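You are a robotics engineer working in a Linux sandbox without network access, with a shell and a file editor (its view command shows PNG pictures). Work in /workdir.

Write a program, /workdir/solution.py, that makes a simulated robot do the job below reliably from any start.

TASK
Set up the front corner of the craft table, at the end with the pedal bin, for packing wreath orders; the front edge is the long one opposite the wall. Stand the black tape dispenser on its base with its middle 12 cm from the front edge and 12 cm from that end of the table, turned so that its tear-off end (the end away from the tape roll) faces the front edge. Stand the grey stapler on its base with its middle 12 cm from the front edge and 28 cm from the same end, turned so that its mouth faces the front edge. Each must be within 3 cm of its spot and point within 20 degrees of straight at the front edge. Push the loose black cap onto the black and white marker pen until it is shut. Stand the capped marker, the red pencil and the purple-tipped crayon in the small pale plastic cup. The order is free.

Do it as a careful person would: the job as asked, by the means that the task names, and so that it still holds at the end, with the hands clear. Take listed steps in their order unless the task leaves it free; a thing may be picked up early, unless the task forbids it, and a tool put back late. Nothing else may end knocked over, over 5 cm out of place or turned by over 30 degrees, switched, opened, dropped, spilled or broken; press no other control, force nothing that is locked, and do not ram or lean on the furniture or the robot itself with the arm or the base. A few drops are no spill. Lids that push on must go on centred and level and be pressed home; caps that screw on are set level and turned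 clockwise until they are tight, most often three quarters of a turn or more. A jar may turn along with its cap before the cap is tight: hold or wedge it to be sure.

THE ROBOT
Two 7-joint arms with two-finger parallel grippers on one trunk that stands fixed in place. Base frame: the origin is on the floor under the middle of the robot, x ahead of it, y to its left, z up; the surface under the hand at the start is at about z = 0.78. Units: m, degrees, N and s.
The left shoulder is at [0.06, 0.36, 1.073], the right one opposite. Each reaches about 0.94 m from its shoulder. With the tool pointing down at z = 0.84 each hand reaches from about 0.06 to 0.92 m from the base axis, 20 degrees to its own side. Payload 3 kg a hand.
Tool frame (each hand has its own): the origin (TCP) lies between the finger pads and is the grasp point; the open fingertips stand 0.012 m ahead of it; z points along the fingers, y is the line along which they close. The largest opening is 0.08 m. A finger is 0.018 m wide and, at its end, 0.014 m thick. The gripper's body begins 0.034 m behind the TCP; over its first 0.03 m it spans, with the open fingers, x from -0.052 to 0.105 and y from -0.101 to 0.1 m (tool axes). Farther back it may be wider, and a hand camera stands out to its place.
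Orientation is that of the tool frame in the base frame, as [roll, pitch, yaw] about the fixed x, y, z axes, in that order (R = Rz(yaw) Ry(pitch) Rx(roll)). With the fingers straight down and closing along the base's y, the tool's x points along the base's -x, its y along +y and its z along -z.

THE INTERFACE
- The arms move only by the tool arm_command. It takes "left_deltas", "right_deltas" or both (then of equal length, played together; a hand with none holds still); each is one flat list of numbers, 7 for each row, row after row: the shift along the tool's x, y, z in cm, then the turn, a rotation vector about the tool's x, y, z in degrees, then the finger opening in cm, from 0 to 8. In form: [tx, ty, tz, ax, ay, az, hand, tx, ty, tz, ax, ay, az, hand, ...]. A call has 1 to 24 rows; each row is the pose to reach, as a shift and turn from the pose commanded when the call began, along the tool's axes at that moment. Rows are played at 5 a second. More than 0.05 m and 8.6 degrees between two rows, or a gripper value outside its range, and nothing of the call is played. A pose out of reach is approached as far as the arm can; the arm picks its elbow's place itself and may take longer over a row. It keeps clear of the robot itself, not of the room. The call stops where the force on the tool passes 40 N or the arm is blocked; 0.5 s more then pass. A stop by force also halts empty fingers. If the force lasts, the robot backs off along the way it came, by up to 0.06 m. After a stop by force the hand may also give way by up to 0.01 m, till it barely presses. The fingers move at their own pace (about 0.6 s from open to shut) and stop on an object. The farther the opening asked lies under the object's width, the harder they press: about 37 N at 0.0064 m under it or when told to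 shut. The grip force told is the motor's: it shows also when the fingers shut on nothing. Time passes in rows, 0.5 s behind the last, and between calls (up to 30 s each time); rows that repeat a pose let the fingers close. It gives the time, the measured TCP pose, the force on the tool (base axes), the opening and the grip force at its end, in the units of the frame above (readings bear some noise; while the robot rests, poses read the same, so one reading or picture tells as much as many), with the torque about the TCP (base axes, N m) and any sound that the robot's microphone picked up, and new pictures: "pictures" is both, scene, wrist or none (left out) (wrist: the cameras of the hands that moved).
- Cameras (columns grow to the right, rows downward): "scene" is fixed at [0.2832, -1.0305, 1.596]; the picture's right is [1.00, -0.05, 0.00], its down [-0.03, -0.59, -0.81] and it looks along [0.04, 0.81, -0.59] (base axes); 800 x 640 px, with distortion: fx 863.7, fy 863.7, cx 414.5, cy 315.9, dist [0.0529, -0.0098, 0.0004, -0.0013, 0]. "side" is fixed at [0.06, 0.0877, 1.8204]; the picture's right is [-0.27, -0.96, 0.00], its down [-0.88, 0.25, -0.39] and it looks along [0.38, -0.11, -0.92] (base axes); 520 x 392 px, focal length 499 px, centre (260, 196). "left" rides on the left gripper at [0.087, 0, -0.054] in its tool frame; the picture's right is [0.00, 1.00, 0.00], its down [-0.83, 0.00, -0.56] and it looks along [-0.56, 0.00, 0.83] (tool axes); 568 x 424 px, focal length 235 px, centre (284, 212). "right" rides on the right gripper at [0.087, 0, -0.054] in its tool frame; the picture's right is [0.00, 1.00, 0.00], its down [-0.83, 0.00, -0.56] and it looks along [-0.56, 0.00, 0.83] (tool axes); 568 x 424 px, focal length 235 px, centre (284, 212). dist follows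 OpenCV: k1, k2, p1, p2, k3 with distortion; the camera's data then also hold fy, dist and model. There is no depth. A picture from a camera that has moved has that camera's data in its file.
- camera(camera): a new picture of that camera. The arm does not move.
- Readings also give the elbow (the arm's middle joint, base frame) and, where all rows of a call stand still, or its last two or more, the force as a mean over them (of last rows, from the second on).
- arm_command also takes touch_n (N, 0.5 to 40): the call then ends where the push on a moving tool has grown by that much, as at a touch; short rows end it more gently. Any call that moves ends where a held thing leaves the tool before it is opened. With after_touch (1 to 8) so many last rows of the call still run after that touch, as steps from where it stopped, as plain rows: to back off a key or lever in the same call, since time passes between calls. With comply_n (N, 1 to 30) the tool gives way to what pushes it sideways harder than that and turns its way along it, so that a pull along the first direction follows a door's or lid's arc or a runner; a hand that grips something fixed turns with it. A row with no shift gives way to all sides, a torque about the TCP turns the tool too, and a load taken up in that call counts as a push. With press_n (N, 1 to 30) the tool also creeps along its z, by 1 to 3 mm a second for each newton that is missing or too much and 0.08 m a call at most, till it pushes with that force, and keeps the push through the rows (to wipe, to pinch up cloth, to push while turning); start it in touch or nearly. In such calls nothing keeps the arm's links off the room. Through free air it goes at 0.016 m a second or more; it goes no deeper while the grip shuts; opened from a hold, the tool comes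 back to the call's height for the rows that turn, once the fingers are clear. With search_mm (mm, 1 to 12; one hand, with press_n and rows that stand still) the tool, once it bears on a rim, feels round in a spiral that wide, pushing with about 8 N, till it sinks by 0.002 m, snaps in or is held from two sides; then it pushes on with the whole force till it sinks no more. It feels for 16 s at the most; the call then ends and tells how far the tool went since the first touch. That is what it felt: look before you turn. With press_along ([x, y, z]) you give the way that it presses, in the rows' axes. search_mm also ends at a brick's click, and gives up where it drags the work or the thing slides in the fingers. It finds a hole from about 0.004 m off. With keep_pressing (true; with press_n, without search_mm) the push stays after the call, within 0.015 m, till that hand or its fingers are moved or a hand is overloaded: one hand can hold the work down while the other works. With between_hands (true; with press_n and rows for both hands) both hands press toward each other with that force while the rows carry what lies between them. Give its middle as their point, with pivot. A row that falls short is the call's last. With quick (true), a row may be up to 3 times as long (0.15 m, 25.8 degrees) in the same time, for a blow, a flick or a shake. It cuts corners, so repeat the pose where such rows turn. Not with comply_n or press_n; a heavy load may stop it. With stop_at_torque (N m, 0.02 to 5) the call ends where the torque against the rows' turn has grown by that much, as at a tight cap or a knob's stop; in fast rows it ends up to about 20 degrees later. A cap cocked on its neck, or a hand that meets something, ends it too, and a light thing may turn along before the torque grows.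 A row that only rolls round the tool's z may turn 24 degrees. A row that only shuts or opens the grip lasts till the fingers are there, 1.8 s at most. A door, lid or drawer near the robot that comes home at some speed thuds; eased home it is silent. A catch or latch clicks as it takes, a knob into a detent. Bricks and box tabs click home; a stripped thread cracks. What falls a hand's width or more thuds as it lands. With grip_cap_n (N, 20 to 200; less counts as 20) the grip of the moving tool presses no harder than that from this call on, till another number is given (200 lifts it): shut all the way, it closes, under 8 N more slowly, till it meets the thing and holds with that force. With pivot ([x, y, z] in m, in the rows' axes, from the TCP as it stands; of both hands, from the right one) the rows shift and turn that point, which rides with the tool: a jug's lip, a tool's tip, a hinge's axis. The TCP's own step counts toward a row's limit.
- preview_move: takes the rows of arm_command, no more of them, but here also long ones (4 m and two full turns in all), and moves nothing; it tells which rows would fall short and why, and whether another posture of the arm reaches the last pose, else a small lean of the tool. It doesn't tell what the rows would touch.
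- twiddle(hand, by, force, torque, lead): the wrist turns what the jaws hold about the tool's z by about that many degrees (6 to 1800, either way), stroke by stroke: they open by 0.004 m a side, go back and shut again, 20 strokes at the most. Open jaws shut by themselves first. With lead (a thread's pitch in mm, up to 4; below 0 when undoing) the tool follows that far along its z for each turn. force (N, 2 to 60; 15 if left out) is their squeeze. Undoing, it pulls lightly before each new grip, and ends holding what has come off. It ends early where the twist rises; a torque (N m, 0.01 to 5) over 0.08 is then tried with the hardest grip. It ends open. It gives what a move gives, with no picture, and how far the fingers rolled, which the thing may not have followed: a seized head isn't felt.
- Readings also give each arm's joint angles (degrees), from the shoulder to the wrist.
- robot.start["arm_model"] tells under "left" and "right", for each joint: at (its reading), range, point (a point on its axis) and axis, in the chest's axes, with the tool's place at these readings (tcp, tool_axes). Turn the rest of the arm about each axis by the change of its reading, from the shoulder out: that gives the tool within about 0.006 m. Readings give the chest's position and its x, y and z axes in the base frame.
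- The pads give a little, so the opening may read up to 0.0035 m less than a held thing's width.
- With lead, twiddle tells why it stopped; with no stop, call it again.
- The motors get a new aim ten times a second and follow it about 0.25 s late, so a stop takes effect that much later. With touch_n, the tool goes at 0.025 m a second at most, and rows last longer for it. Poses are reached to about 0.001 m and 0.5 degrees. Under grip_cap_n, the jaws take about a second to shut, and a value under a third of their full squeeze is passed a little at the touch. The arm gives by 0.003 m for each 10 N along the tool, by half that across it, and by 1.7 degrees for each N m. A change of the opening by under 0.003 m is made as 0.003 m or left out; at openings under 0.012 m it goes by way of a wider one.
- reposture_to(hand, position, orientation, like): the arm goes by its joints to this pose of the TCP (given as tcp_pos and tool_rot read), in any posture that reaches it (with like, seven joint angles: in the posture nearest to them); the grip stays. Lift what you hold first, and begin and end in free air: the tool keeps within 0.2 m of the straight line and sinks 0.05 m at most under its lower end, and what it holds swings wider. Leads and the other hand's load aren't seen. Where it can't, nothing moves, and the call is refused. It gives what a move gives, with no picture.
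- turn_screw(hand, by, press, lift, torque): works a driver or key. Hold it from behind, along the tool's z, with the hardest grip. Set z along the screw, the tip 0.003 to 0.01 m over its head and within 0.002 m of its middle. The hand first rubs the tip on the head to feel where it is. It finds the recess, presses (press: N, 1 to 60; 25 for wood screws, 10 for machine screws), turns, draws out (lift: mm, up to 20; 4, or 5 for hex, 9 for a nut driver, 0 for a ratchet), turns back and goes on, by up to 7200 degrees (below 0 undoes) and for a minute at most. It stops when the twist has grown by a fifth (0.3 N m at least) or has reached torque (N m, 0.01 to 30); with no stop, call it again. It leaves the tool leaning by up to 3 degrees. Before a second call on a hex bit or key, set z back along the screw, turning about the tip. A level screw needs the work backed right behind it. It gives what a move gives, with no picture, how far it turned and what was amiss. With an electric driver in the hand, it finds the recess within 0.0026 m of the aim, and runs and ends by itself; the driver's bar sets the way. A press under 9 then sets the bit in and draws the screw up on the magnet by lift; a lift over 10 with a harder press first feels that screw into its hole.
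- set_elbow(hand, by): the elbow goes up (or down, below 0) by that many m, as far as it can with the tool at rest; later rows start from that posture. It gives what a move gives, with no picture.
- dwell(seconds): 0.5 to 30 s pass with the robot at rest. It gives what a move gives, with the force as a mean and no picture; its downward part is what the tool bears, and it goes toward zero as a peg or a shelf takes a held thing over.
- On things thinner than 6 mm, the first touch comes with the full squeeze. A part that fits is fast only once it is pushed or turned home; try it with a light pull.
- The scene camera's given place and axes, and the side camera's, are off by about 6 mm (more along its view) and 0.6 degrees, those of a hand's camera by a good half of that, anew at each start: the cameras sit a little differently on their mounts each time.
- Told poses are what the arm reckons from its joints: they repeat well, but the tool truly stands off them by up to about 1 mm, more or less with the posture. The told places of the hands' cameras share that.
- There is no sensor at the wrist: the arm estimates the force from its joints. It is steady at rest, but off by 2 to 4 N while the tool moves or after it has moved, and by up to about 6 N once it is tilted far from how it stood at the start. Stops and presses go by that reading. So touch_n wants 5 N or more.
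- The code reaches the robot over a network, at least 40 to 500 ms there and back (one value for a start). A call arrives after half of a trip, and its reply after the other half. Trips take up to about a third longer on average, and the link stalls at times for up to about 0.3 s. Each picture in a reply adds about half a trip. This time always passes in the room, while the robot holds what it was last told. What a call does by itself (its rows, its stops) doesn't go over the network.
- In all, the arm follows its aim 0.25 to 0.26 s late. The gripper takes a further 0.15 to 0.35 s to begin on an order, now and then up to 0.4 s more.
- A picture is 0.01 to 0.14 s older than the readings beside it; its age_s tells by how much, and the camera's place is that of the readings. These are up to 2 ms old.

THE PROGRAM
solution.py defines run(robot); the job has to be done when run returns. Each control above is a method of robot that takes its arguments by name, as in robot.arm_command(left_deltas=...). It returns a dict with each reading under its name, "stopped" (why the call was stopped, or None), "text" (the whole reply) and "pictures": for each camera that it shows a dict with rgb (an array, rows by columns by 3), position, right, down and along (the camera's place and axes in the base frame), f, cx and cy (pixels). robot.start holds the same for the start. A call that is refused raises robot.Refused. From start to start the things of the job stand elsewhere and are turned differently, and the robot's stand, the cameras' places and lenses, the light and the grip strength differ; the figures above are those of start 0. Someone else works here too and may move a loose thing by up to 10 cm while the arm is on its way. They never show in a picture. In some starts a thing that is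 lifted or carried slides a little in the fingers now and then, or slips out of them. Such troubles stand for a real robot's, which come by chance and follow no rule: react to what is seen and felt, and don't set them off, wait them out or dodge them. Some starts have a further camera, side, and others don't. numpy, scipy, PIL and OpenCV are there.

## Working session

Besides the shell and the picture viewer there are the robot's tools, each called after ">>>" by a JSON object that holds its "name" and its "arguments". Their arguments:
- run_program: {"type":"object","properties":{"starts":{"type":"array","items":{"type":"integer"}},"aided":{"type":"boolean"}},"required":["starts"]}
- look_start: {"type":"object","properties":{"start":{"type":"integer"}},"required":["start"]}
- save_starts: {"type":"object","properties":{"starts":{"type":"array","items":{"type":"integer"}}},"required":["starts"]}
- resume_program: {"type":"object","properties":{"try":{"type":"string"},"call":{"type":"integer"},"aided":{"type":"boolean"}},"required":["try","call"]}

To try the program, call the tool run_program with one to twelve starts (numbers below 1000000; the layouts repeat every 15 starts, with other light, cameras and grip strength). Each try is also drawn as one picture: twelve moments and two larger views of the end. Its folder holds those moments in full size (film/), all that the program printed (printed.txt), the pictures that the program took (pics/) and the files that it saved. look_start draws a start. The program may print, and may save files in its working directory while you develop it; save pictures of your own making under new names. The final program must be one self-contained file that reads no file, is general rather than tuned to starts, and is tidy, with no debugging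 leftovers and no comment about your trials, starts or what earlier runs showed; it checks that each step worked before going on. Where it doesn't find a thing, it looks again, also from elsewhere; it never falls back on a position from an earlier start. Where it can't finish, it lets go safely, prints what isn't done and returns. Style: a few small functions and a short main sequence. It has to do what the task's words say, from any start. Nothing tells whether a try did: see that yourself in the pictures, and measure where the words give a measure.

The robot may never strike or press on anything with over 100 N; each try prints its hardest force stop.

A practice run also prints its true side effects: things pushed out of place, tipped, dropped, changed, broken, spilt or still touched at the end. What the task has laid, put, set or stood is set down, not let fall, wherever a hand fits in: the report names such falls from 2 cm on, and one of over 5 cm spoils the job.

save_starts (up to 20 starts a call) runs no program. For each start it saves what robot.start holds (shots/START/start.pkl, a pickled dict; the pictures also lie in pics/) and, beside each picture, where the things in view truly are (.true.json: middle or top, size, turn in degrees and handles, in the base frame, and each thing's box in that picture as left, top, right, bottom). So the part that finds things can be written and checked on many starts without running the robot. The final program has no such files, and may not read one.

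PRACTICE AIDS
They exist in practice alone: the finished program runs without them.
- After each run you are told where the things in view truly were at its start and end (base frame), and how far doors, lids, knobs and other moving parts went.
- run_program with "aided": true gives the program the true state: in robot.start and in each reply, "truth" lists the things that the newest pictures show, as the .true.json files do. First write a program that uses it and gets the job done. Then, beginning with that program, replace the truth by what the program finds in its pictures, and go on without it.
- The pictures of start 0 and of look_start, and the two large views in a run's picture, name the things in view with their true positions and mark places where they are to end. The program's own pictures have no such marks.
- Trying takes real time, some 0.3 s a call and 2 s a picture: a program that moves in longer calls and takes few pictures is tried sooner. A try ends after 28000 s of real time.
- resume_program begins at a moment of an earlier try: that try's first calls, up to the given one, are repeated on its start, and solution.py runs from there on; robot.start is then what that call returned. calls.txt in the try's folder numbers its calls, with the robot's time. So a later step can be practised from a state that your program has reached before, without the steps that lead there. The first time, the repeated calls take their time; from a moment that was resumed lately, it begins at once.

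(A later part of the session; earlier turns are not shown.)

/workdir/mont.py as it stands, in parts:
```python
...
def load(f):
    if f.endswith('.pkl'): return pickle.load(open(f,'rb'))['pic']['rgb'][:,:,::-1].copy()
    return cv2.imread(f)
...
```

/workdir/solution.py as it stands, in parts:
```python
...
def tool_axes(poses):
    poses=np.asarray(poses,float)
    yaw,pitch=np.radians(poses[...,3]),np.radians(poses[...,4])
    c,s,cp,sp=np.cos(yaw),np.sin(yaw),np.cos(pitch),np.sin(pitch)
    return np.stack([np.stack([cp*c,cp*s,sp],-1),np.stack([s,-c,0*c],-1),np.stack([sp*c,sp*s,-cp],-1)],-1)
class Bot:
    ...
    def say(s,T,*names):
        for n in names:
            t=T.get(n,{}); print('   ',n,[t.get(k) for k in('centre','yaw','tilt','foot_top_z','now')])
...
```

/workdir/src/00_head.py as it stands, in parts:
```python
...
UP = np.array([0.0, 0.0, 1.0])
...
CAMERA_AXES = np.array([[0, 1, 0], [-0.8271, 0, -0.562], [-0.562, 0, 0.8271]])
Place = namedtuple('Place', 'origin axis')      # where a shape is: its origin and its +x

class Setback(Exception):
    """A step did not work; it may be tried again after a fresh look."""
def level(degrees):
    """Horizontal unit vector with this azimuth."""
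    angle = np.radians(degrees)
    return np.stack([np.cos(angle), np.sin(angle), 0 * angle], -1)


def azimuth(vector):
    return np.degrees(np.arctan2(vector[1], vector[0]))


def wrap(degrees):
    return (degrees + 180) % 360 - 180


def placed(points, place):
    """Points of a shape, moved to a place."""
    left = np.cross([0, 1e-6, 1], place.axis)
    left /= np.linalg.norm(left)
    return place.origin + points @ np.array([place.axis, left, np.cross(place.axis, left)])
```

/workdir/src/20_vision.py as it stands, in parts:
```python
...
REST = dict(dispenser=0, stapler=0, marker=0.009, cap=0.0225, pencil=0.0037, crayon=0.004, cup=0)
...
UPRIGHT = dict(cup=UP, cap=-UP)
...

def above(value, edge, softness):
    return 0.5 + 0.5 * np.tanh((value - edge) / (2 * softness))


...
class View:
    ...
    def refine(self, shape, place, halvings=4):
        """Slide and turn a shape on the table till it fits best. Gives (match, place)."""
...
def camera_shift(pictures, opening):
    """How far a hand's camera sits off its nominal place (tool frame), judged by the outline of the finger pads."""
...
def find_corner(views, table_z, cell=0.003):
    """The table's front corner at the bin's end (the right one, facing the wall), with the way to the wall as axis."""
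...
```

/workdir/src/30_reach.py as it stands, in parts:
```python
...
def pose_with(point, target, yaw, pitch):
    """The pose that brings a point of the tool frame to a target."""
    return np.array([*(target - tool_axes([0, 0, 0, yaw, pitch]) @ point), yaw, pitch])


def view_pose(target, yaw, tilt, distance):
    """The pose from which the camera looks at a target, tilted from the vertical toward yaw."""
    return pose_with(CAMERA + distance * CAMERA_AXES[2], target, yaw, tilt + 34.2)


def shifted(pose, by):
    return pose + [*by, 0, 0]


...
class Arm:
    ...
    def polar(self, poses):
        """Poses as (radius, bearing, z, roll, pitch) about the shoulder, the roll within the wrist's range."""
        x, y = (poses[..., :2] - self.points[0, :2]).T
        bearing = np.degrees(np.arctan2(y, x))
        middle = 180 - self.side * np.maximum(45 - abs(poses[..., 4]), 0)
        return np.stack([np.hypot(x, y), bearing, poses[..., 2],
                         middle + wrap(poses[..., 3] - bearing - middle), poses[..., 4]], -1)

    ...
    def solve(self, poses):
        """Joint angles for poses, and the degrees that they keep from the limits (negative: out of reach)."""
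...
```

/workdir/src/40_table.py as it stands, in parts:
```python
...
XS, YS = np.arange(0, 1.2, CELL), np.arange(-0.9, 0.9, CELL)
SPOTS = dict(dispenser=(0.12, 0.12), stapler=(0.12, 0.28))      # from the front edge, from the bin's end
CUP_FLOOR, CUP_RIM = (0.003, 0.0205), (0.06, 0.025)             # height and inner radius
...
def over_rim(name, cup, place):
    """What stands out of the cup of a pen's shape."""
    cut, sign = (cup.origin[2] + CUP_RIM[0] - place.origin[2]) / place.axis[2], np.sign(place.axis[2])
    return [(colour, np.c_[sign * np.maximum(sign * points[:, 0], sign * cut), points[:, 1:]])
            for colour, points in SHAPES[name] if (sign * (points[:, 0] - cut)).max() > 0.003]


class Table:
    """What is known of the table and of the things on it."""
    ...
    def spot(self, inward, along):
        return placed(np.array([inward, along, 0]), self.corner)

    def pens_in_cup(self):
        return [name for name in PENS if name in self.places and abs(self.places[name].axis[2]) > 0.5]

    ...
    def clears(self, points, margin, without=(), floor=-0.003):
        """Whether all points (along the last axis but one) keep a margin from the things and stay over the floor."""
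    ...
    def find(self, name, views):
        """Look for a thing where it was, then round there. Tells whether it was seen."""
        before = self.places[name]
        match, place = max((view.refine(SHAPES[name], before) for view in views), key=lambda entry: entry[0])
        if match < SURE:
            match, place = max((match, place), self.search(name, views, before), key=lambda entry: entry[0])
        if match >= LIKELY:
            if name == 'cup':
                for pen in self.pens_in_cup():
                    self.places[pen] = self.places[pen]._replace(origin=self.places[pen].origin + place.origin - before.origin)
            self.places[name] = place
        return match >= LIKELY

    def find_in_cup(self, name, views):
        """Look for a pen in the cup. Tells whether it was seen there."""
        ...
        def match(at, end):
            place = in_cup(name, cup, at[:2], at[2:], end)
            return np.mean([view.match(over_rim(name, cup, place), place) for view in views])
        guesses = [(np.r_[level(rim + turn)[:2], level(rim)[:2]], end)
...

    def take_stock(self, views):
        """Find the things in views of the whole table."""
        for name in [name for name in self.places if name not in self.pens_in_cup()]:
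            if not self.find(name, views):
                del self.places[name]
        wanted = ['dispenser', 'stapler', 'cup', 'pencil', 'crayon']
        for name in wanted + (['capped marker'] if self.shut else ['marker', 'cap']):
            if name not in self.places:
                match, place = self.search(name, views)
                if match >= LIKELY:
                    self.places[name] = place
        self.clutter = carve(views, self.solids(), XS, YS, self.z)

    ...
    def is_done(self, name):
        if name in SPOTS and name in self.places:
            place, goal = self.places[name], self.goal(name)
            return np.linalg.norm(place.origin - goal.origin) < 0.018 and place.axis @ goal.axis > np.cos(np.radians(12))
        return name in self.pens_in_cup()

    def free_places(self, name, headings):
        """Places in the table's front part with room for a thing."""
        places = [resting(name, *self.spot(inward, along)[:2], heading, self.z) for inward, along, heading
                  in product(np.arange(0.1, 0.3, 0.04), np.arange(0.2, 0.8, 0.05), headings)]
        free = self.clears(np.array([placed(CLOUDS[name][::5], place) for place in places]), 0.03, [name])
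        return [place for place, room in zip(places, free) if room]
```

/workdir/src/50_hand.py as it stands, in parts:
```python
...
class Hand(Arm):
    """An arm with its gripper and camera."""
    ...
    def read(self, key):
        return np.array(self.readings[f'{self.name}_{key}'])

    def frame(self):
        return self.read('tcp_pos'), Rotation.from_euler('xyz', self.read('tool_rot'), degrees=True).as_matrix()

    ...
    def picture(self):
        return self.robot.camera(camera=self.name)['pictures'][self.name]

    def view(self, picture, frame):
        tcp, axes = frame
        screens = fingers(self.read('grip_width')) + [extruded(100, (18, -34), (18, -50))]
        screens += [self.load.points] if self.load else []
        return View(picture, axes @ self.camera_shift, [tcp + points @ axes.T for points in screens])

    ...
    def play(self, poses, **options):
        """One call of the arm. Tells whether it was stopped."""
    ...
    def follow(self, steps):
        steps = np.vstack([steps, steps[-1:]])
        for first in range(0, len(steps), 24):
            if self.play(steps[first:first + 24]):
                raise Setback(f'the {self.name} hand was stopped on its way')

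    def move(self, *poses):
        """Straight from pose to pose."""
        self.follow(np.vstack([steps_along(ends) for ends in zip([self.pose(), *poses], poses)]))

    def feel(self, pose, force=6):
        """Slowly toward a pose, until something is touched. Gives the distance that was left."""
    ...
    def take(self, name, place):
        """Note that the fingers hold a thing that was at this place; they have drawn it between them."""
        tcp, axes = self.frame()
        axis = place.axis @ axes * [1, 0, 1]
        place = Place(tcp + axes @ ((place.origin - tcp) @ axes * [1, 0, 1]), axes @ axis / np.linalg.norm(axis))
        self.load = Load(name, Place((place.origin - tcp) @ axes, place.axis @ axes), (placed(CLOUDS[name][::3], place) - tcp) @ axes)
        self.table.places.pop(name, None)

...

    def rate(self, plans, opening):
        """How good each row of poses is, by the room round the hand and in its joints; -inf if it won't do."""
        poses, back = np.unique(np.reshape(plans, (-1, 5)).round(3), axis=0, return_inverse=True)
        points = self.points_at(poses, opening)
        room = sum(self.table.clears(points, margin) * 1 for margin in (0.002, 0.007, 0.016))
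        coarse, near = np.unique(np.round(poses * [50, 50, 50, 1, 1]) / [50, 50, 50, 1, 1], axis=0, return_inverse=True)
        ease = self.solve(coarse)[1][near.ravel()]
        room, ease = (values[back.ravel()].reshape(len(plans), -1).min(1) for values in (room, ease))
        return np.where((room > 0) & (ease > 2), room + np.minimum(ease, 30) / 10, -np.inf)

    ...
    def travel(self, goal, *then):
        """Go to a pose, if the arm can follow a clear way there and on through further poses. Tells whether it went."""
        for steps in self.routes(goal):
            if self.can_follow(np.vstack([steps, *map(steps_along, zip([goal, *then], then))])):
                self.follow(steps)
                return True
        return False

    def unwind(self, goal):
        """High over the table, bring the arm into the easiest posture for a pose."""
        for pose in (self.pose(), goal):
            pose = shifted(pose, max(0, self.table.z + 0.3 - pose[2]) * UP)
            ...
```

```bash
cd /workdir; python3 - <<'E'
p='/workdir/src/50_hand.py'; s=open(p).read()
a=s.index('    def unwind')
s=s[:a]+'''    def unwind(self, goal):
        """Rise well clear of the table and take the easiest posture for a pose over the goal."""
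        start, goal = (shifted(pose, max(0, self.table.z + 0.3 - pose[2]) * UP) for pose in (self.pose(), goal))
        self.move(start)
        angles = Rotation.from_matrix(tool_axes(goal)).as_euler('xyz', degrees=True)
        self.readings.update(self.robot.reposture_to(
            hand=self.name, position=goal[:3].tolist(), orientation=angles.tolist(), like=self.solve(goal[None])[0][0].tolist()))

    def park(self):
        home = np.array([0.4, 0.52 * self.side, self.table.z + 0.37, 180, 0])
        if not is_near(self.pose(), home) and (not self.travel(home) or abs(self.read('joint angles')[2]) > 45):
            self.unwind(home)


Option = namedtuple('Option', 'cost hand poses later', defaults=[()])


def is_near(pose, other):
    return np.linalg.norm(pose[:3] - other[:3]) < 0.03 and abs(wrap(pose[3:] - other[3:])).max() < 8


def ranked(options, opening, without=()):
    """The options that have room and are in reach, as (score, option), the best first."""
    rated = []
    for hand in sorted({option.hand for option in options}, key=lambda hand: hand.side):
        own = [option for option in options if option.hand is hand]
        effort = abs(hand.polar(np.array([option.poses[0] for option in own])) - hand.polar(hand.pose())) @ [1, 0.01, 1, 0.002, 0.002]
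        scores = hand.rate([[*option.poses, *option.later] for option in own], opening, without)
        rated += zip(scores - effort - [option.cost for option in own], own)
    return sorted((entry for entry in rated if entry[0] > -np.inf), key=lambda entry: -entry[0])


def approach(options, opening, without=()):
    """Take a hand to the first pose of the best option that its arm can follow."""
    best = [option for _, option in ranked(options, opening, without)[:8]]
    for number, option in enumerate(best * 2):
        hand = option.hand
        if not hand.other.load:
            hand.other.park()
        if not hand.load:
            hand.opening = opening
        if number == len(best):
            hand.unwind(option.poses[0])
        if hand.travel(*option.poses):
            return option
    raise Setback('no hand has room and reach for it')


def home_in(options, opening, without, look):
    """Approach, look again from there, and start over if that calls for another approach."""
    for _ in range(4):
        hand = approach(options(), opening, without).hand
        look(hand.look())
        best = ranked([option for option in options() if option.hand is hand and is_near(option.poses[0], hand.pose())], opening, without)
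        if best:
            return best[0][1]
    raise Setback('it does not stay in its place')
'''
s=s.replace("def rate(self, plans, opening):","def rate(self, plans, opening, without):").replace("self.table.clears(points, margin) * 1","self.table.clears(points, margin, without) * 1")
open(p,'w').write(s)
p='/workdir/src/20_vision.py'; s=open(p).read()
s=s.replace("def above(value","SURE, LIKELY, LIKELY_IN_CUP = 0.75, 0.62, 0.5      # matches\n\n\ndef above(value")
open(p,'w').write(s)
E
cat > src/60_steps.py <<'E'


# ---------------------------------------------------------------- looking round

def look_at(hands, target, yaws, tilt, distance):
    """A view of a target from one of some sides. Gives the view and the side."""
    options = [Option(0, hand, [view_pose(target, yaw, tilt, distance)]) for hand, yaw in product(hands, yaws)]
    option = approach(options, 0.08)
    return option.hand.look(), option.poses[0][3]


def look_from_side(table, hands, name):
    """From the side it shows best which end of a thing is its front."""
    place = table.places[name]
    yaws = azimuth(place.axis) + np.array([70, 90, 110, 250, 270, 290])
    view, _ = look_at(hands, place.origin + 0.03 * UP, yaws, -50, 0.25)
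    if not table.find(name, [view]):
        raise Setback(f'the {name} is not where it was')
    place = table.places[name]
    table.places[name] = max((view.refine(SHAPES[name], Place(place.origin, way * place.axis)) for way in (1, -1)),
                             key=lambda entry: entry[0])[1]


def look_into_cup(table, hands, pens):
    """Find these pens in the cup, from as many sides as it takes; forget those that are not there."""
    views, yaws, missing = [], list(range(0, 360, 30)), pens
    while yaws and (missing or len(views) < 2):
        view, side = look_at(hands, table.places['cup'].origin + 0.08 * UP, yaws, -34, 0.26)
        views.append(view)
        yaws = [yaw for yaw in yaws if abs(wrap(yaw - side)) > 70]
        if not table.find('cup', [view]):
            raise Setback('the cup is not where it was')
        if len(views) > 1:
            missing = [name for name in missing if not table.find_in_cup(name, views)]
    for name in missing:
        table.places.pop(name, None)


def overview(table, hands, round_number):
    """Views of the table's front part from three places for each hand; each round takes other places."""
    views, wander = [], 0.04 * level(130 * round_number) * bool(round_number)
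    for hand in hands:
        shots = []
        for x, y in ((0.425, 0.28), (0.565, 0.24), (0.705, 0.2)):
            approach([Option(0, hand, [view_pose(np.array([x, y * hand.side, table.z]) + wander, 180, -14, 0.39)])], 0.08)
            shots.append((hand.picture(), hand.frame()))
        if not hand.camera_shift.any():
            hand.camera_shift = camera_shift([picture for picture, _ in shots], hand.read('grip_width'))
        views += [hand.view(*shot) for shot in shots]
    return views


def feel_table(table, hand):
    """The table's height, by a light touch on a bare spot."""
    poses = [np.array([*place.origin[:2], table.z + 0.05, 180, 0]) for place in table.free_places('cup', [0])]
    hover = approach([Option(0, hand, [pose, shifted(pose, -0.037 * UP)]) for pose in poses], 0.03).poses[0]
    hand.feel(shifted(hover, -0.08 * UP))
    height = hand.pose()[2] - FINGERTIPS
    hand.move(hover)
    return height


def survey(table, hands, round_number):
    """Find the table's corner and height, the first time, and all the things."""
    views = overview(table, hands, round_number)
    if table.corner is None:
        table.locate(views)
        table.take_stock(views)
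        table.z = min(feel_table(table, hand) for hand in hands)
        table.locate(views)
    table.take_stock(views)
    if table.pens_in_cup():
        look_into_cup(table, hands, table.pens_in_cup())
        table.take_stock(views)


# ---------------------------------------------------------------- taking and setting down

HOVER = 0.08
# How things are gripped: the TCP's height over the table, the opening, the pitches, and the holds as
# (place along the thing, turn of the tool against it), the preferred ones first.
Grip = namedtuple('Grip', 'height opening pitches holds')
GRIPS = {
    'dispenser': Grip(0.047, 0.08, (0, -15, 15), [(-0.012, 0), (-0.012, 180)]),
    'stapler': Grip(0.036, 0.07, (0, -15, 15), [(0, 0), (0, 180)]),
    'marker': Grip(0.014, 0.04, (0, 10, 20), [(-0.01, 0), (-0.01, 180)]),
    'cap': Grip(0.038, 0.04, (0,), [(0, turn) for turn in range(0, 360, 30)]),
    'capped marker': Grip(0.014, 0.04, (-10, 0, 10), [(0.045, 0), (0.022, 0), (-0.035, 180)]),
    'crayon': Grip(0, 0.03, (-10, 0, 10), [(-0.034, 180), (0.03, 0)]),
    'pencil': Grip(0, 0.03, (-10, 0, 10), [(-0.052, 180), (0.052, 0), (-0.025, 180), (0.025, 0)]),
}


def grasp_options(table, hands, name, holds=None, goal=None):
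    """Ways to take a thing; with a goal, only those that can also set it down there."""
    grip = GRIPS[name]

    def poses(place, station, turn, pitch):
        heading = 0 if name in UPRIGHT else azimuth(place.axis)
        tips = FINGERTIPS * np.cos(np.radians(pitch)) + 0.009 * abs(np.sin(np.radians(pitch)))
        pose = np.array([*(place.origin + station * level(heading))[:2], table.z + max(grip.height, tips), heading + turn, pitch])
        return [shifted(pose, HOVER * UP), pose]
    return [Option(0.5 * order + 0.3 * rank * (name in PENS), hand, poses(table.places[name], *hold, pitch),
                   poses(goal, *hold, pitch) if goal else ())
            for hand, (rank, hold), (order, pitch) in product(hands, enumerate(holds or grip.holds), enumerate(grip.pitches))]


def fetch(table, hands, name, **wishes):
    """Take a thing with the hand that suits best. Gives that hand."""
    def look(view):
        if not table.find(name, [view]):
            raise Setback(f'the {name} is not where it was')
    opening = GRIPS[name].opening
    _, hand, (hover, pose), _ = home_in(lambda: grasp_options(table, hands, name, **wishes), opening, [name], look)
    hand.move(hover, shifted(pose, 0.04 * UP))
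    if hand.feel(pose, 8) > 0.004 or abs(hand.grip(0) + 0.001 - WIDTH[name]) > 0.2 * WIDTH[name]:
        hand.grip(opening)
        hand.move(hover)
        raise Setback(f'the fingers missed the {name}')
    hand.take(name, table.places[name])
    return hand


def pose_holding(hand, point, axis, target, direction, yaw):
    """The pose with this yaw that brings a point and an axis of the tool frame to a target and a direction."""
    pitch = np.arctan2(direction[2], direction @ level(yaw)) + np.arctan2(axis[2], axis[0])
    return pose_with(point, target, yaw, wrap(np.degrees(pitch)))


def set_down(table, hand, goals):
    """Set the held thing down on the table at the best of some (cost, place)."""
    name, held, points = hand.load
    options, aims = [], {}
    for (cost, goal), turn in product(goals, range(0, 360, 30 if name in UPRIGHT else 180)):
        pose = pose_holding(hand, *held, *goal, turn + (0 if name in UPRIGHT else azimuth(goal.axis)))
        excess = max(0, abs(pose[4]) - 60)
        pose = pose_with(held.origin, goal.origin, pose[3], pose[4].clip(-60, 60))
        pose[2] = table.z - (points @ tool_axes(pose)[2]).min()
        if excess < 40:
            options.append(Option(cost + excess / 10, hand, [shifted(pose, 0.018 * UP), pose, shifted(pose, HOVER * UP)]))
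            aims[id(options[-1])] = goal
    option = approach(options, GRIPS[name].opening)
    hand.feel(shifted(option.poses[1], -0.008 * UP))
    hand.grip(GRIPS[name].opening)
    table.places[name] = aims[id(option)]
    hand.move(option.poses[2])
    table.find(name, [hand.look()])


def put_aside(table, hand):
    """Set the held thing down where both hands reach it."""
    places = table.free_places(hand.load.name, (90, 270, 0, 180))
    set_down(table, hand, [(15 * np.linalg.norm(place.origin[:2] - [0.5, 0]) - place.axis[1], place) for place in places])


def bring_in_reach(table, hands, name, takers, **wishes):
    """If none of the takers can take a thing as it lies, let any hand move it."""
    if name not in table.places:
        raise Setback(f'the {name} is not to be seen')
    if not ranked(grasp_options(table, takers, name, **wishes), GRIPS[name].opening, [name]):
        put_aside(table, fetch(table, hands, name))


# ---------------------------------------------------------------- the jobs

def stand_on_spot(table, hands, name):
    goal = table.goal(name)
    if not table.clears(placed(CLOUDS[name], goal), 0.004, [name]):
        raise Setback(f'the spot for the {name} is taken')
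    bring_in_reach(table, hands, name, hands, goal=goal)
    look_from_side(table, hands, name)
    set_down(table, fetch(table, hands, name, goal=goal), [(0, goal)])
    look_from_side(table, hands, name)
    if not table.is_done(name):
        raise Setback(f'the {name} is off its spot')


def meeting_poses(holder, pusher, point, gaps):
    """The holder's pose with the nib at a point, and the pusher's with the cap's mouth at some gaps before it."""
    way = np.array([0, -1, 1]) / np.sqrt(2)
    marker, cap = holder.load.place, pusher.load.place
    return (pose_holding(holder, marker.origin + ENDS['marker'][1] * marker.axis, marker.axis, point, way, 270),
            [pose_holding(pusher, cap.origin + ENDS['cap'][1] * cap.axis, cap.axis, point + gap * way, -way, 270) for gap in gaps])


def shut_marker(table, hands):
    """The left hand holds the marker and the right one pushes the cap on; it then carries both."""
    holder, pusher = hands
    nib_to_camera = GRIPS['marker'].holds[:1]
    bring_in_reach(table, hands, 'cap', [pusher])
    bring_in_reach(table, hands, 'marker', [holder], holds=nib_to_camera)
    fetch(table, [holder], 'marker', holds=nib_to_camera)
    marker = holder.load.place
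    points = [np.array([x, y, table.z + height]) for x, y, height in
              product(table.spot(0.2, 0)[0] + np.array([0, 0.05, -0.05]), (0, 0.06, -0.06), (0.14, 0.17, 0.2, 0.28))]
    poses = [pose_holding(holder, marker.origin + ENDS['marker'][1] * marker.axis, marker.axis, point, level(270) + UP, 270) for point in points]
    option = approach([Option(10 * pose[2], holder, [shifted(pose, [0, 0.14, 0]), pose]) for pose in poses], 0.04)
    point = points[next(k for k, pose in enumerate(poses) if pose is option.poses[1])]
    fetch(table, [pusher], 'cap')
    hold, (far, near, home) = meeting_poses(holder, pusher, point, (0.05, 0.008, -0.031))
    approach([Option(0, pusher, [far, home])], 0.04)
    holder.move(hold)
    pusher.move(near)
    pusher.feel(home)
    for _ in range(3):
        if 'snap' not in pusher.readings['text']:
            pusher.play(np.array([pusher.pose()] * 10), press_n=26, search_mm=5)
        if 'snap' in pusher.readings['text']:
            break
        pusher.grip(0.03)
    else:
        raise Setback('the cap does not snap on')
    table.shut = True
    tcp, axes = pusher.frame()
    cap = pusher.load.place
    holder.grip(0.04)
    pusher.take('capped marker', Place(tcp + axes @ (cap.origin + 0.053 * cap.axis), -axes @ cap.axis))
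    holder.move(shifted(holder.pose(), -0.06 * holder.frame()[1][:, 2]))


def cup_options(table, hand, name, held):
    """Ways to stand a held pen in the cup, each through the widest gap that its slant allows."""
    cup, radius = table.places['cup'].origin, WIDTH[name] / 2
    foot, top = sorted((held.origin + end * held.axis for end in ENDS[name]), key=np.linalg.norm)[::-1]
    spots = cup + np.array([[0, 0, 0], *(size * level(turn) for size in (0.008, 0.014, 0.017) for turn in range(0, 360, 15))])
    options = []
    for yaw, lean in product(range(0, 360, 15), (-15, -8, 0, 8, 15)):
        slant = UP + np.tan(np.radians(lean)) * level(yaw)
        lines = spots[:, None] + 0.03 * UP + (np.arange(0.003, 0.13, 0.0057)[:, None] - 0.03) * slant
        off = np.linalg.norm((lines - cup)[..., :2], axis=2)
        gaps = [CUP_FLOOR[1] + 0.003 - off[:, 0], CUP_RIM[1] - off[:, 10]]
        for other in table.pens_in_cup():
            core = table.places[other].origin + np.linspace(*ENDS[other], 40)[:, None] * table.places[other].axis
            gaps.append(np.linalg.norm(lines[:, :, None] - core, axis=3).min((1, 2)) - WIDTH[other] / 2)
        room = np.min(gaps, 0) - radius
        pose = pose_holding(hand, foot, top - foot, lines[room.argmax(), 0], slant, yaw)
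        over, back = shifted(pose, 0.085 * slant), -tool_axes(pose)[:, 2]
        if room.max() > -0.001 and abs(pose[4]) < 95:
            cost = -400 * min(room.max(), 0.006) + 6 * slant[1] * (name == 'capped marker')
            options.append(Option(cost, hand, [shifted(over, 0.14 * back * [1, 1, 0]), over, pose, shifted(pose, 0.06 * back)]))
    return options


def lower_into_cup(table, hand):
    name, held, _ = hand.load

    def look(view):
        if not table.find('cup', [view]):
            raise Setback('the cup is not where it was')
    _, _, (start, over, pose, away), _ = home_in(lambda: cup_options(table, hand, name, held), WIDTH[name] + 0.008, [], look)
    hand.move(start, over, (3 * over + pose) / 4)
    if hand.feel(pose + (pose - over) / 8) > 0.022:
        hand.move(over, start)
        raise Setback(f'the {name} does not reach the bottom of the cup')
    tcp, axes = hand.frame()
    hand.grip(WIDTH[name] + 0.01)
    table.places[name] = Place(tcp + axes @ held.origin, axes @ held.axis)
    hand.move(away)


def stand_in_cup(table, hands, name):
    if 'cup' not in table.places:
        raise Setback('the cup is not to be seen')
    if name == 'capped marker' and not table.shut:
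        shut_marker(table, hands)
    else:
        station, turn = GRIPS[name].holds[0]
        held = Place(np.array([-abs(station), 0, 0.009]), level(turn))
        takers = [hand for hand in hands if ranked(cup_options(table, hand, name, held), WIDTH[name] + 0.008)][:1]
        bring_in_reach(table, hands, name, takers)
        fetch(table, takers, name)
    lower_into_cup(table, next(hand for hand in hands if hand.load))
    look_into_cup(table, hands, table.pens_in_cup())
    if not table.is_done(name):
        raise Setback(f'the {name} is not to be seen in the cup')


JOBS = {'dispenser': stand_on_spot, 'stapler': stand_on_spot,
        'capped marker': stand_in_cup, 'crayon': stand_in_cup, 'pencil': stand_in_cup}
E
cat > src/90_main.py <<'E'


def let_go(table, robot, hands):
    """Set down whatever is still held, and take the hands out of the way."""
    for hand in hands[::-1]:
        try:
            if hand.load:
                put_aside(table, hand)
            hand.park()
        except (Setback, robot.Refused) as trouble:
            print(f'While clearing the {hand.name} hand: {trouble}')


def run(robot):
    table, readings = Table(), dict(robot.start)
    hands = left, right = [Hand(robot, name, readings, table) for name in ('left', 'right')]
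    left.other, right.other = right, left
    failures = dict.fromkeys([None, *JOBS], 0)
    for round_number in range(14):
        name = None
        try:
            survey(table, hands, round_number)
            to_do = [name for name in JOBS if not table.is_done(name) and failures[name] < 5]
            if not to_do:
                break
            for name in sorted(to_do, key=lambda name: failures[name] // 2):
                JOBS[name](table, hands, name)
        except (Setback, robot.Refused) as trouble:
            print(f'Setback: {trouble}')
            failures[name] += 1
            let_go(table, robot, hands)
    let_go(table, robot, hands)
    not_done = [name for name in JOBS if not table.is_done(name)]
    print('Not done: ' + ', '.join(not_done) if not_done else 'All is in its place.')
E
python3 - <<'E'
p='/workdir/src/40_table.py'; s=open(p).read()
s=s.replace('''    def take_stock(self''','''    def locate(self, views):
        strength, corner = find_corner(views, self.z)
        if strength < 0.3:
            raise Setback("the table's corner is not to be seen")
        self.corner = corner

    def take_stock(self''')
s=s.replace('''        before = self.places[name]
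        match, place = max((view''','''        before = self.places[name]
        before = before._replace(origin=np.array([*before.origin[:2], self.z + REST[name]]))
        match, place = max((view''')
s=s.replace('''            return np.mean([view.match(over_rim(name, cup, place), place) for view in views])''','''            return np.mean(sorted(view.match(over_rim(name, cup, place), place) for view in views)[-2:])''')
open(p,'w').write(s)
p='/workdir/src/00_head.py'; s=open(p).read()
s=s.replace("Place = namedtuple","FINGERTIPS = 0.0125                             # how far they stand ahead of the TCP\nPlace = namedtuple")
open(p,'w').write(s)
E
cat > dev.py <<'E'


# ======== dev logging (not part of the final program)
import pickle, time, traceback, os
TN = {'tape dispenser': 'dispenser', 'stapler': 'stapler', 'marker pen': 'marker', 'marker pen cap': 'cap', 'pencil': 'pencil', 'crayon': 'crayon', 'glue stick cup': 'cup'}
DEV = dict(n=0, calls=0, truth={}, table=None, hands=[], depth=0)
LOG = open('log.txt', 'w')
np.set_printoptions(precision=3, suppress=True, linewidth=200)
def log(*a):
    print(f"[{DEV['calls']}]", '  ' * DEV['depth'], *a, file=LOG, flush=True)
class Spy:
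    def __init__(s, r): s.r = r; s.start = r.start; s.Refused = r.Refused; s.last = r.start
    def __getattr__(s, k):
        def call(**kw):
            DEV['calls'] += 1
            out = getattr(s.r, k)(**kw)
            if k == 'preview_move':
                if 'every row' not in out['text']: log('PREVIEW', out['text'][:160].replace('\n', ' '))
            elif k == 'camera':
                h = kw['camera']; DEV['n'] += 1
                tag = [f.name for f in traceback.extract_stack() if f.name in STEPS][-1:]
                d = {a: b for a, b in s.last.items() if a not in ('pictures', 'arm_model', 'text')}
                hand = [x for x in DEV['hands'] if x.name == h][0]
                d.update(pic=out['pictures'][h], cam=h, truth=out.get('truth'), shift=hand.camera_shift, load=hand.load and (hand.load.name, tuple(hand.load.place), hand.load.points),
                         places={a: tuple(b) for a, b in hand.table.places.items()}, z=hand.table.z, call=DEV['calls'])
                pickle.dump(d, open(f"{DEV['n']:03d}_{tag[0]}.pkl", 'wb'))
                for t in out.get('truth') or []:
                    n = TN.get(t['name'])
                    if n:
                        old = DEV['truth'].get(n)
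                        if old is None or np.linalg.norm(np.array(old['centre']) - t['centre']) > 0.003: log('  truth', n, t['centre'], t['yaw'], t['tilt'], 'pic', DEV['n'])
                        DEV['truth'][n] = t
            else:
                s.last = out
                if k != 'arm_command': log(k, kw.get('hand'))
                if out.get('heard'): log('HEARD', out['heard'])
                if out['stopped'] and 'as much as was asked' not in out['stopped']: log('STOP', out['stopped'][:200])
            return out
        return call
STEPS = 'survey overview feel_table look_from_side look_into_cup fetch set_down put_aside stand_on_spot shut_marker lower_into_cup stand_in_cup let_go check_load'.split()
def traced(f):
    def g(*a, **kw):
        log('>', f.__name__, *[x if isinstance(x, str) else x.name for x in a if isinstance(x, (str, Hand))]); DEV['depth'] += 1
        try: return f(*a, **kw)
        except Setback as e:
            if not hasattr(e, 'seen'): e.seen = 1; log('SETBACK', e)
            raise
        finally: DEV['depth'] -= 1
    g.__name__ = f.__name__
    return g
for _n in STEPS:
    if _n in globals(): globals()[_n] = traced(globals()[_n])
JOBS = {k: globals()[f.__name__] for k, f in JOBS.items()}
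def after(cls, name, say):
    f = getattr(cls, name) if cls else globals()[name]
    def g(*a, **kw):
        out = f(*a, **kw); say(out, *a); return out
    if cls: setattr(cls, name, g)
    else: globals()[name] = g
def _err(t, name):
    tr = DEV['truth'].get(name.split()[-1]); p = t.places.get(name)
    if not tr or not p: return p and (p.origin, p.axis)
    c = p.origin + (0.03 * UP if name == 'cup' else 0)
    return 'err mm', ((c - tr['centre']) * 1000).round(1).tolist(), 'az', round(azimuth(p.axis)), 'tilt', round(np.degrees(np.arccos(abs(p.axis[2])))), 'true', tr['yaw'], tr['tilt']
after(Table, 'find', lambda ok, t, name, views: len(views) == 1 and log('find', name, ok, round(views[0].match(SHAPES[name], t.places[name]), 2), *_err(t, name)))
after(Table, 'find_in_cup', lambda ok, t, name, views: log('in cup', name, ok, ok and [round(v.match(over_rim(name, t.places['cup'], t.places[name]), t.places[name]), 2) for v in views], *(_err(t, name) or [])))
after(Table, 'take_stock', lambda _, t, views: log('stock', round(t.z, 4), t.corner.origin, {n: p.origin[:2].round(3).tolist() for n, p in t.places.items()}))
after(Hand, '__init__', lambda _, h, *a: DEV['hands'].append(h))
after(Hand, 'feel', lambda left, h, *a: log('feel', h.name, 'left mm', round(left * 1000, 1), 'F', h.read('force')))
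after(Hand, 'grip', lambda w, h, o: log('grip', h.name, o, w))
after(None, 'approach', lambda o, *a: a[1] != 0.08 and log('approach', o.hand.name, o.poses[0], 'j', o.hand.read('joint angles').round().astype(int)))
after(None, 'camera_shift', lambda o, *a: log('camera', o * 1000))
_run = run
def run(robot):
    t0 = time.process_time(); spy = Spy(robot)
    try: _run(spy)
    except Exception: log(traceback.format_exc()); raise
    print('cpu', round(time.process_time() - t0), 'calls', DEV['calls'])
E
cat > build.sh <<'E'
#!/bin/bash
cd /workdir; cat src/*.py > final.py
if [ "$1" = final ]; then cp final.py solution.py; else cat final.py dev.py $1 > solution.py; fi
python3 -m py_compile solution.py && wc -l final.py
E
chmod +x build.sh; ./build.sh
```

```text
1071 final.py
```

>>> {"name": "run_program", "arguments": {"starts": [0], "aided": true}}

```text
start 0: the program ran to its end; ended at 898 s after 489 calls; force stops 1, the hardest at 40 N; side effects: none; picture: runs/010_start0/film.png
truly, at the start (base frame, m): marker pen middle [0.491, -0.06, 0.789], turned 0.0 degrees; glue stick cup middle [0.578, 0.0, 0.81], turned 92.0 degrees; pencil middle [0.3, 0.03, 0.784], turned -90.0 degrees; crayon middle [0.438, 0.185, 0.784], turned -142.0 degrees; tape dispenser middle [0.43, 0.05, 0.816], turned -120.0 degrees; craft table right corner top [0.38, -0.16, 0.78], turned -90.0 degrees; stapler middle [0.342, 0.365, 0.796], turned -90.0 degrees; marker pen cap middle [0.49, -0.26, 0.802], turned -90.0 degrees; stapler arm middle [0.342, 0.364, 0.821], turned to -0.0 degrees (shut 0.0, open 9.0); bead jar lid middle [0.765, -0.205, 0.859], turned -90.0 degrees; sponge middle [0.68, -0.29, 0.796]; small bowl middle [0.66, -0.13, 0.801], turned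 -90.0 degrees; bead jar middle [0.765, -0.205, 0.821], turned -90.0 degrees
truly, at the end (base frame, m): marker pen middle [0.491, -0.06, 0.789], turned 0.0 degrees; glue stick cup middle [0.578, 0.0, 0.81], turned 92.0 degrees; pencil middle [0.505, 0.072, 0.784], turned 0.0 degrees; crayon middle [0.585, 0.001, 0.822], turned -165.0 degrees; tape dispenser middle [0.37, -0.258, 0.816], turned 0.0 degrees; craft table right corner top [0.38, -0.16, 0.78], turned -90.0 degrees; stapler middle [0.37, -0.098, 0.796], turned 0.0 degrees; marker pen cap middle [0.49, -0.26, 0.802], turned -90.0 degrees
truly, parts that move: stapler arm turns from 0 (shut) to 9 (open) degrees: -0 at the start, -0 to -0 on the way, -0 at the end
Setback: no hand has room and reach for it
Setback: no hand has room and reach for it
Setback: the cup is not where it was
Setback: the cup is not where it was
Setback: the cup is not where it was
Setback: no hand has room and reach for it
Setback: no hand has room and reach for it
Setback: the cup is not where it was
Setback: the cup is not where it was
Setback: no hand has room and reach for it
Setback: the cup is not where it was
Not done: capped marker, pencil
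cpu 108 calls 489
```

```bash
cd /workdir; wc -l src/*; wc -l runs/010_start0/log.txt; ls runs/010_start0 | head
```

```text
   41 src/00_head.py
   79 src/10_shapes.py
  228 src/20_vision.py
   93 src/30_reach.py
  133 src/40_table.py
  184 src/50_hand.py
  279 src/60_steps.py
   34 src/90_main.py
 1071 total
271 runs/010_start0/log.txt
001_overview.pkl
002_overview.pkl
003_overview.pkl
004_overview.pkl
005_overview.pkl
006_overview.pkl
007_look_from_side.pkl
008_fetch.pkl
009_set_down.pkl
010_look_from_side.pkl
```

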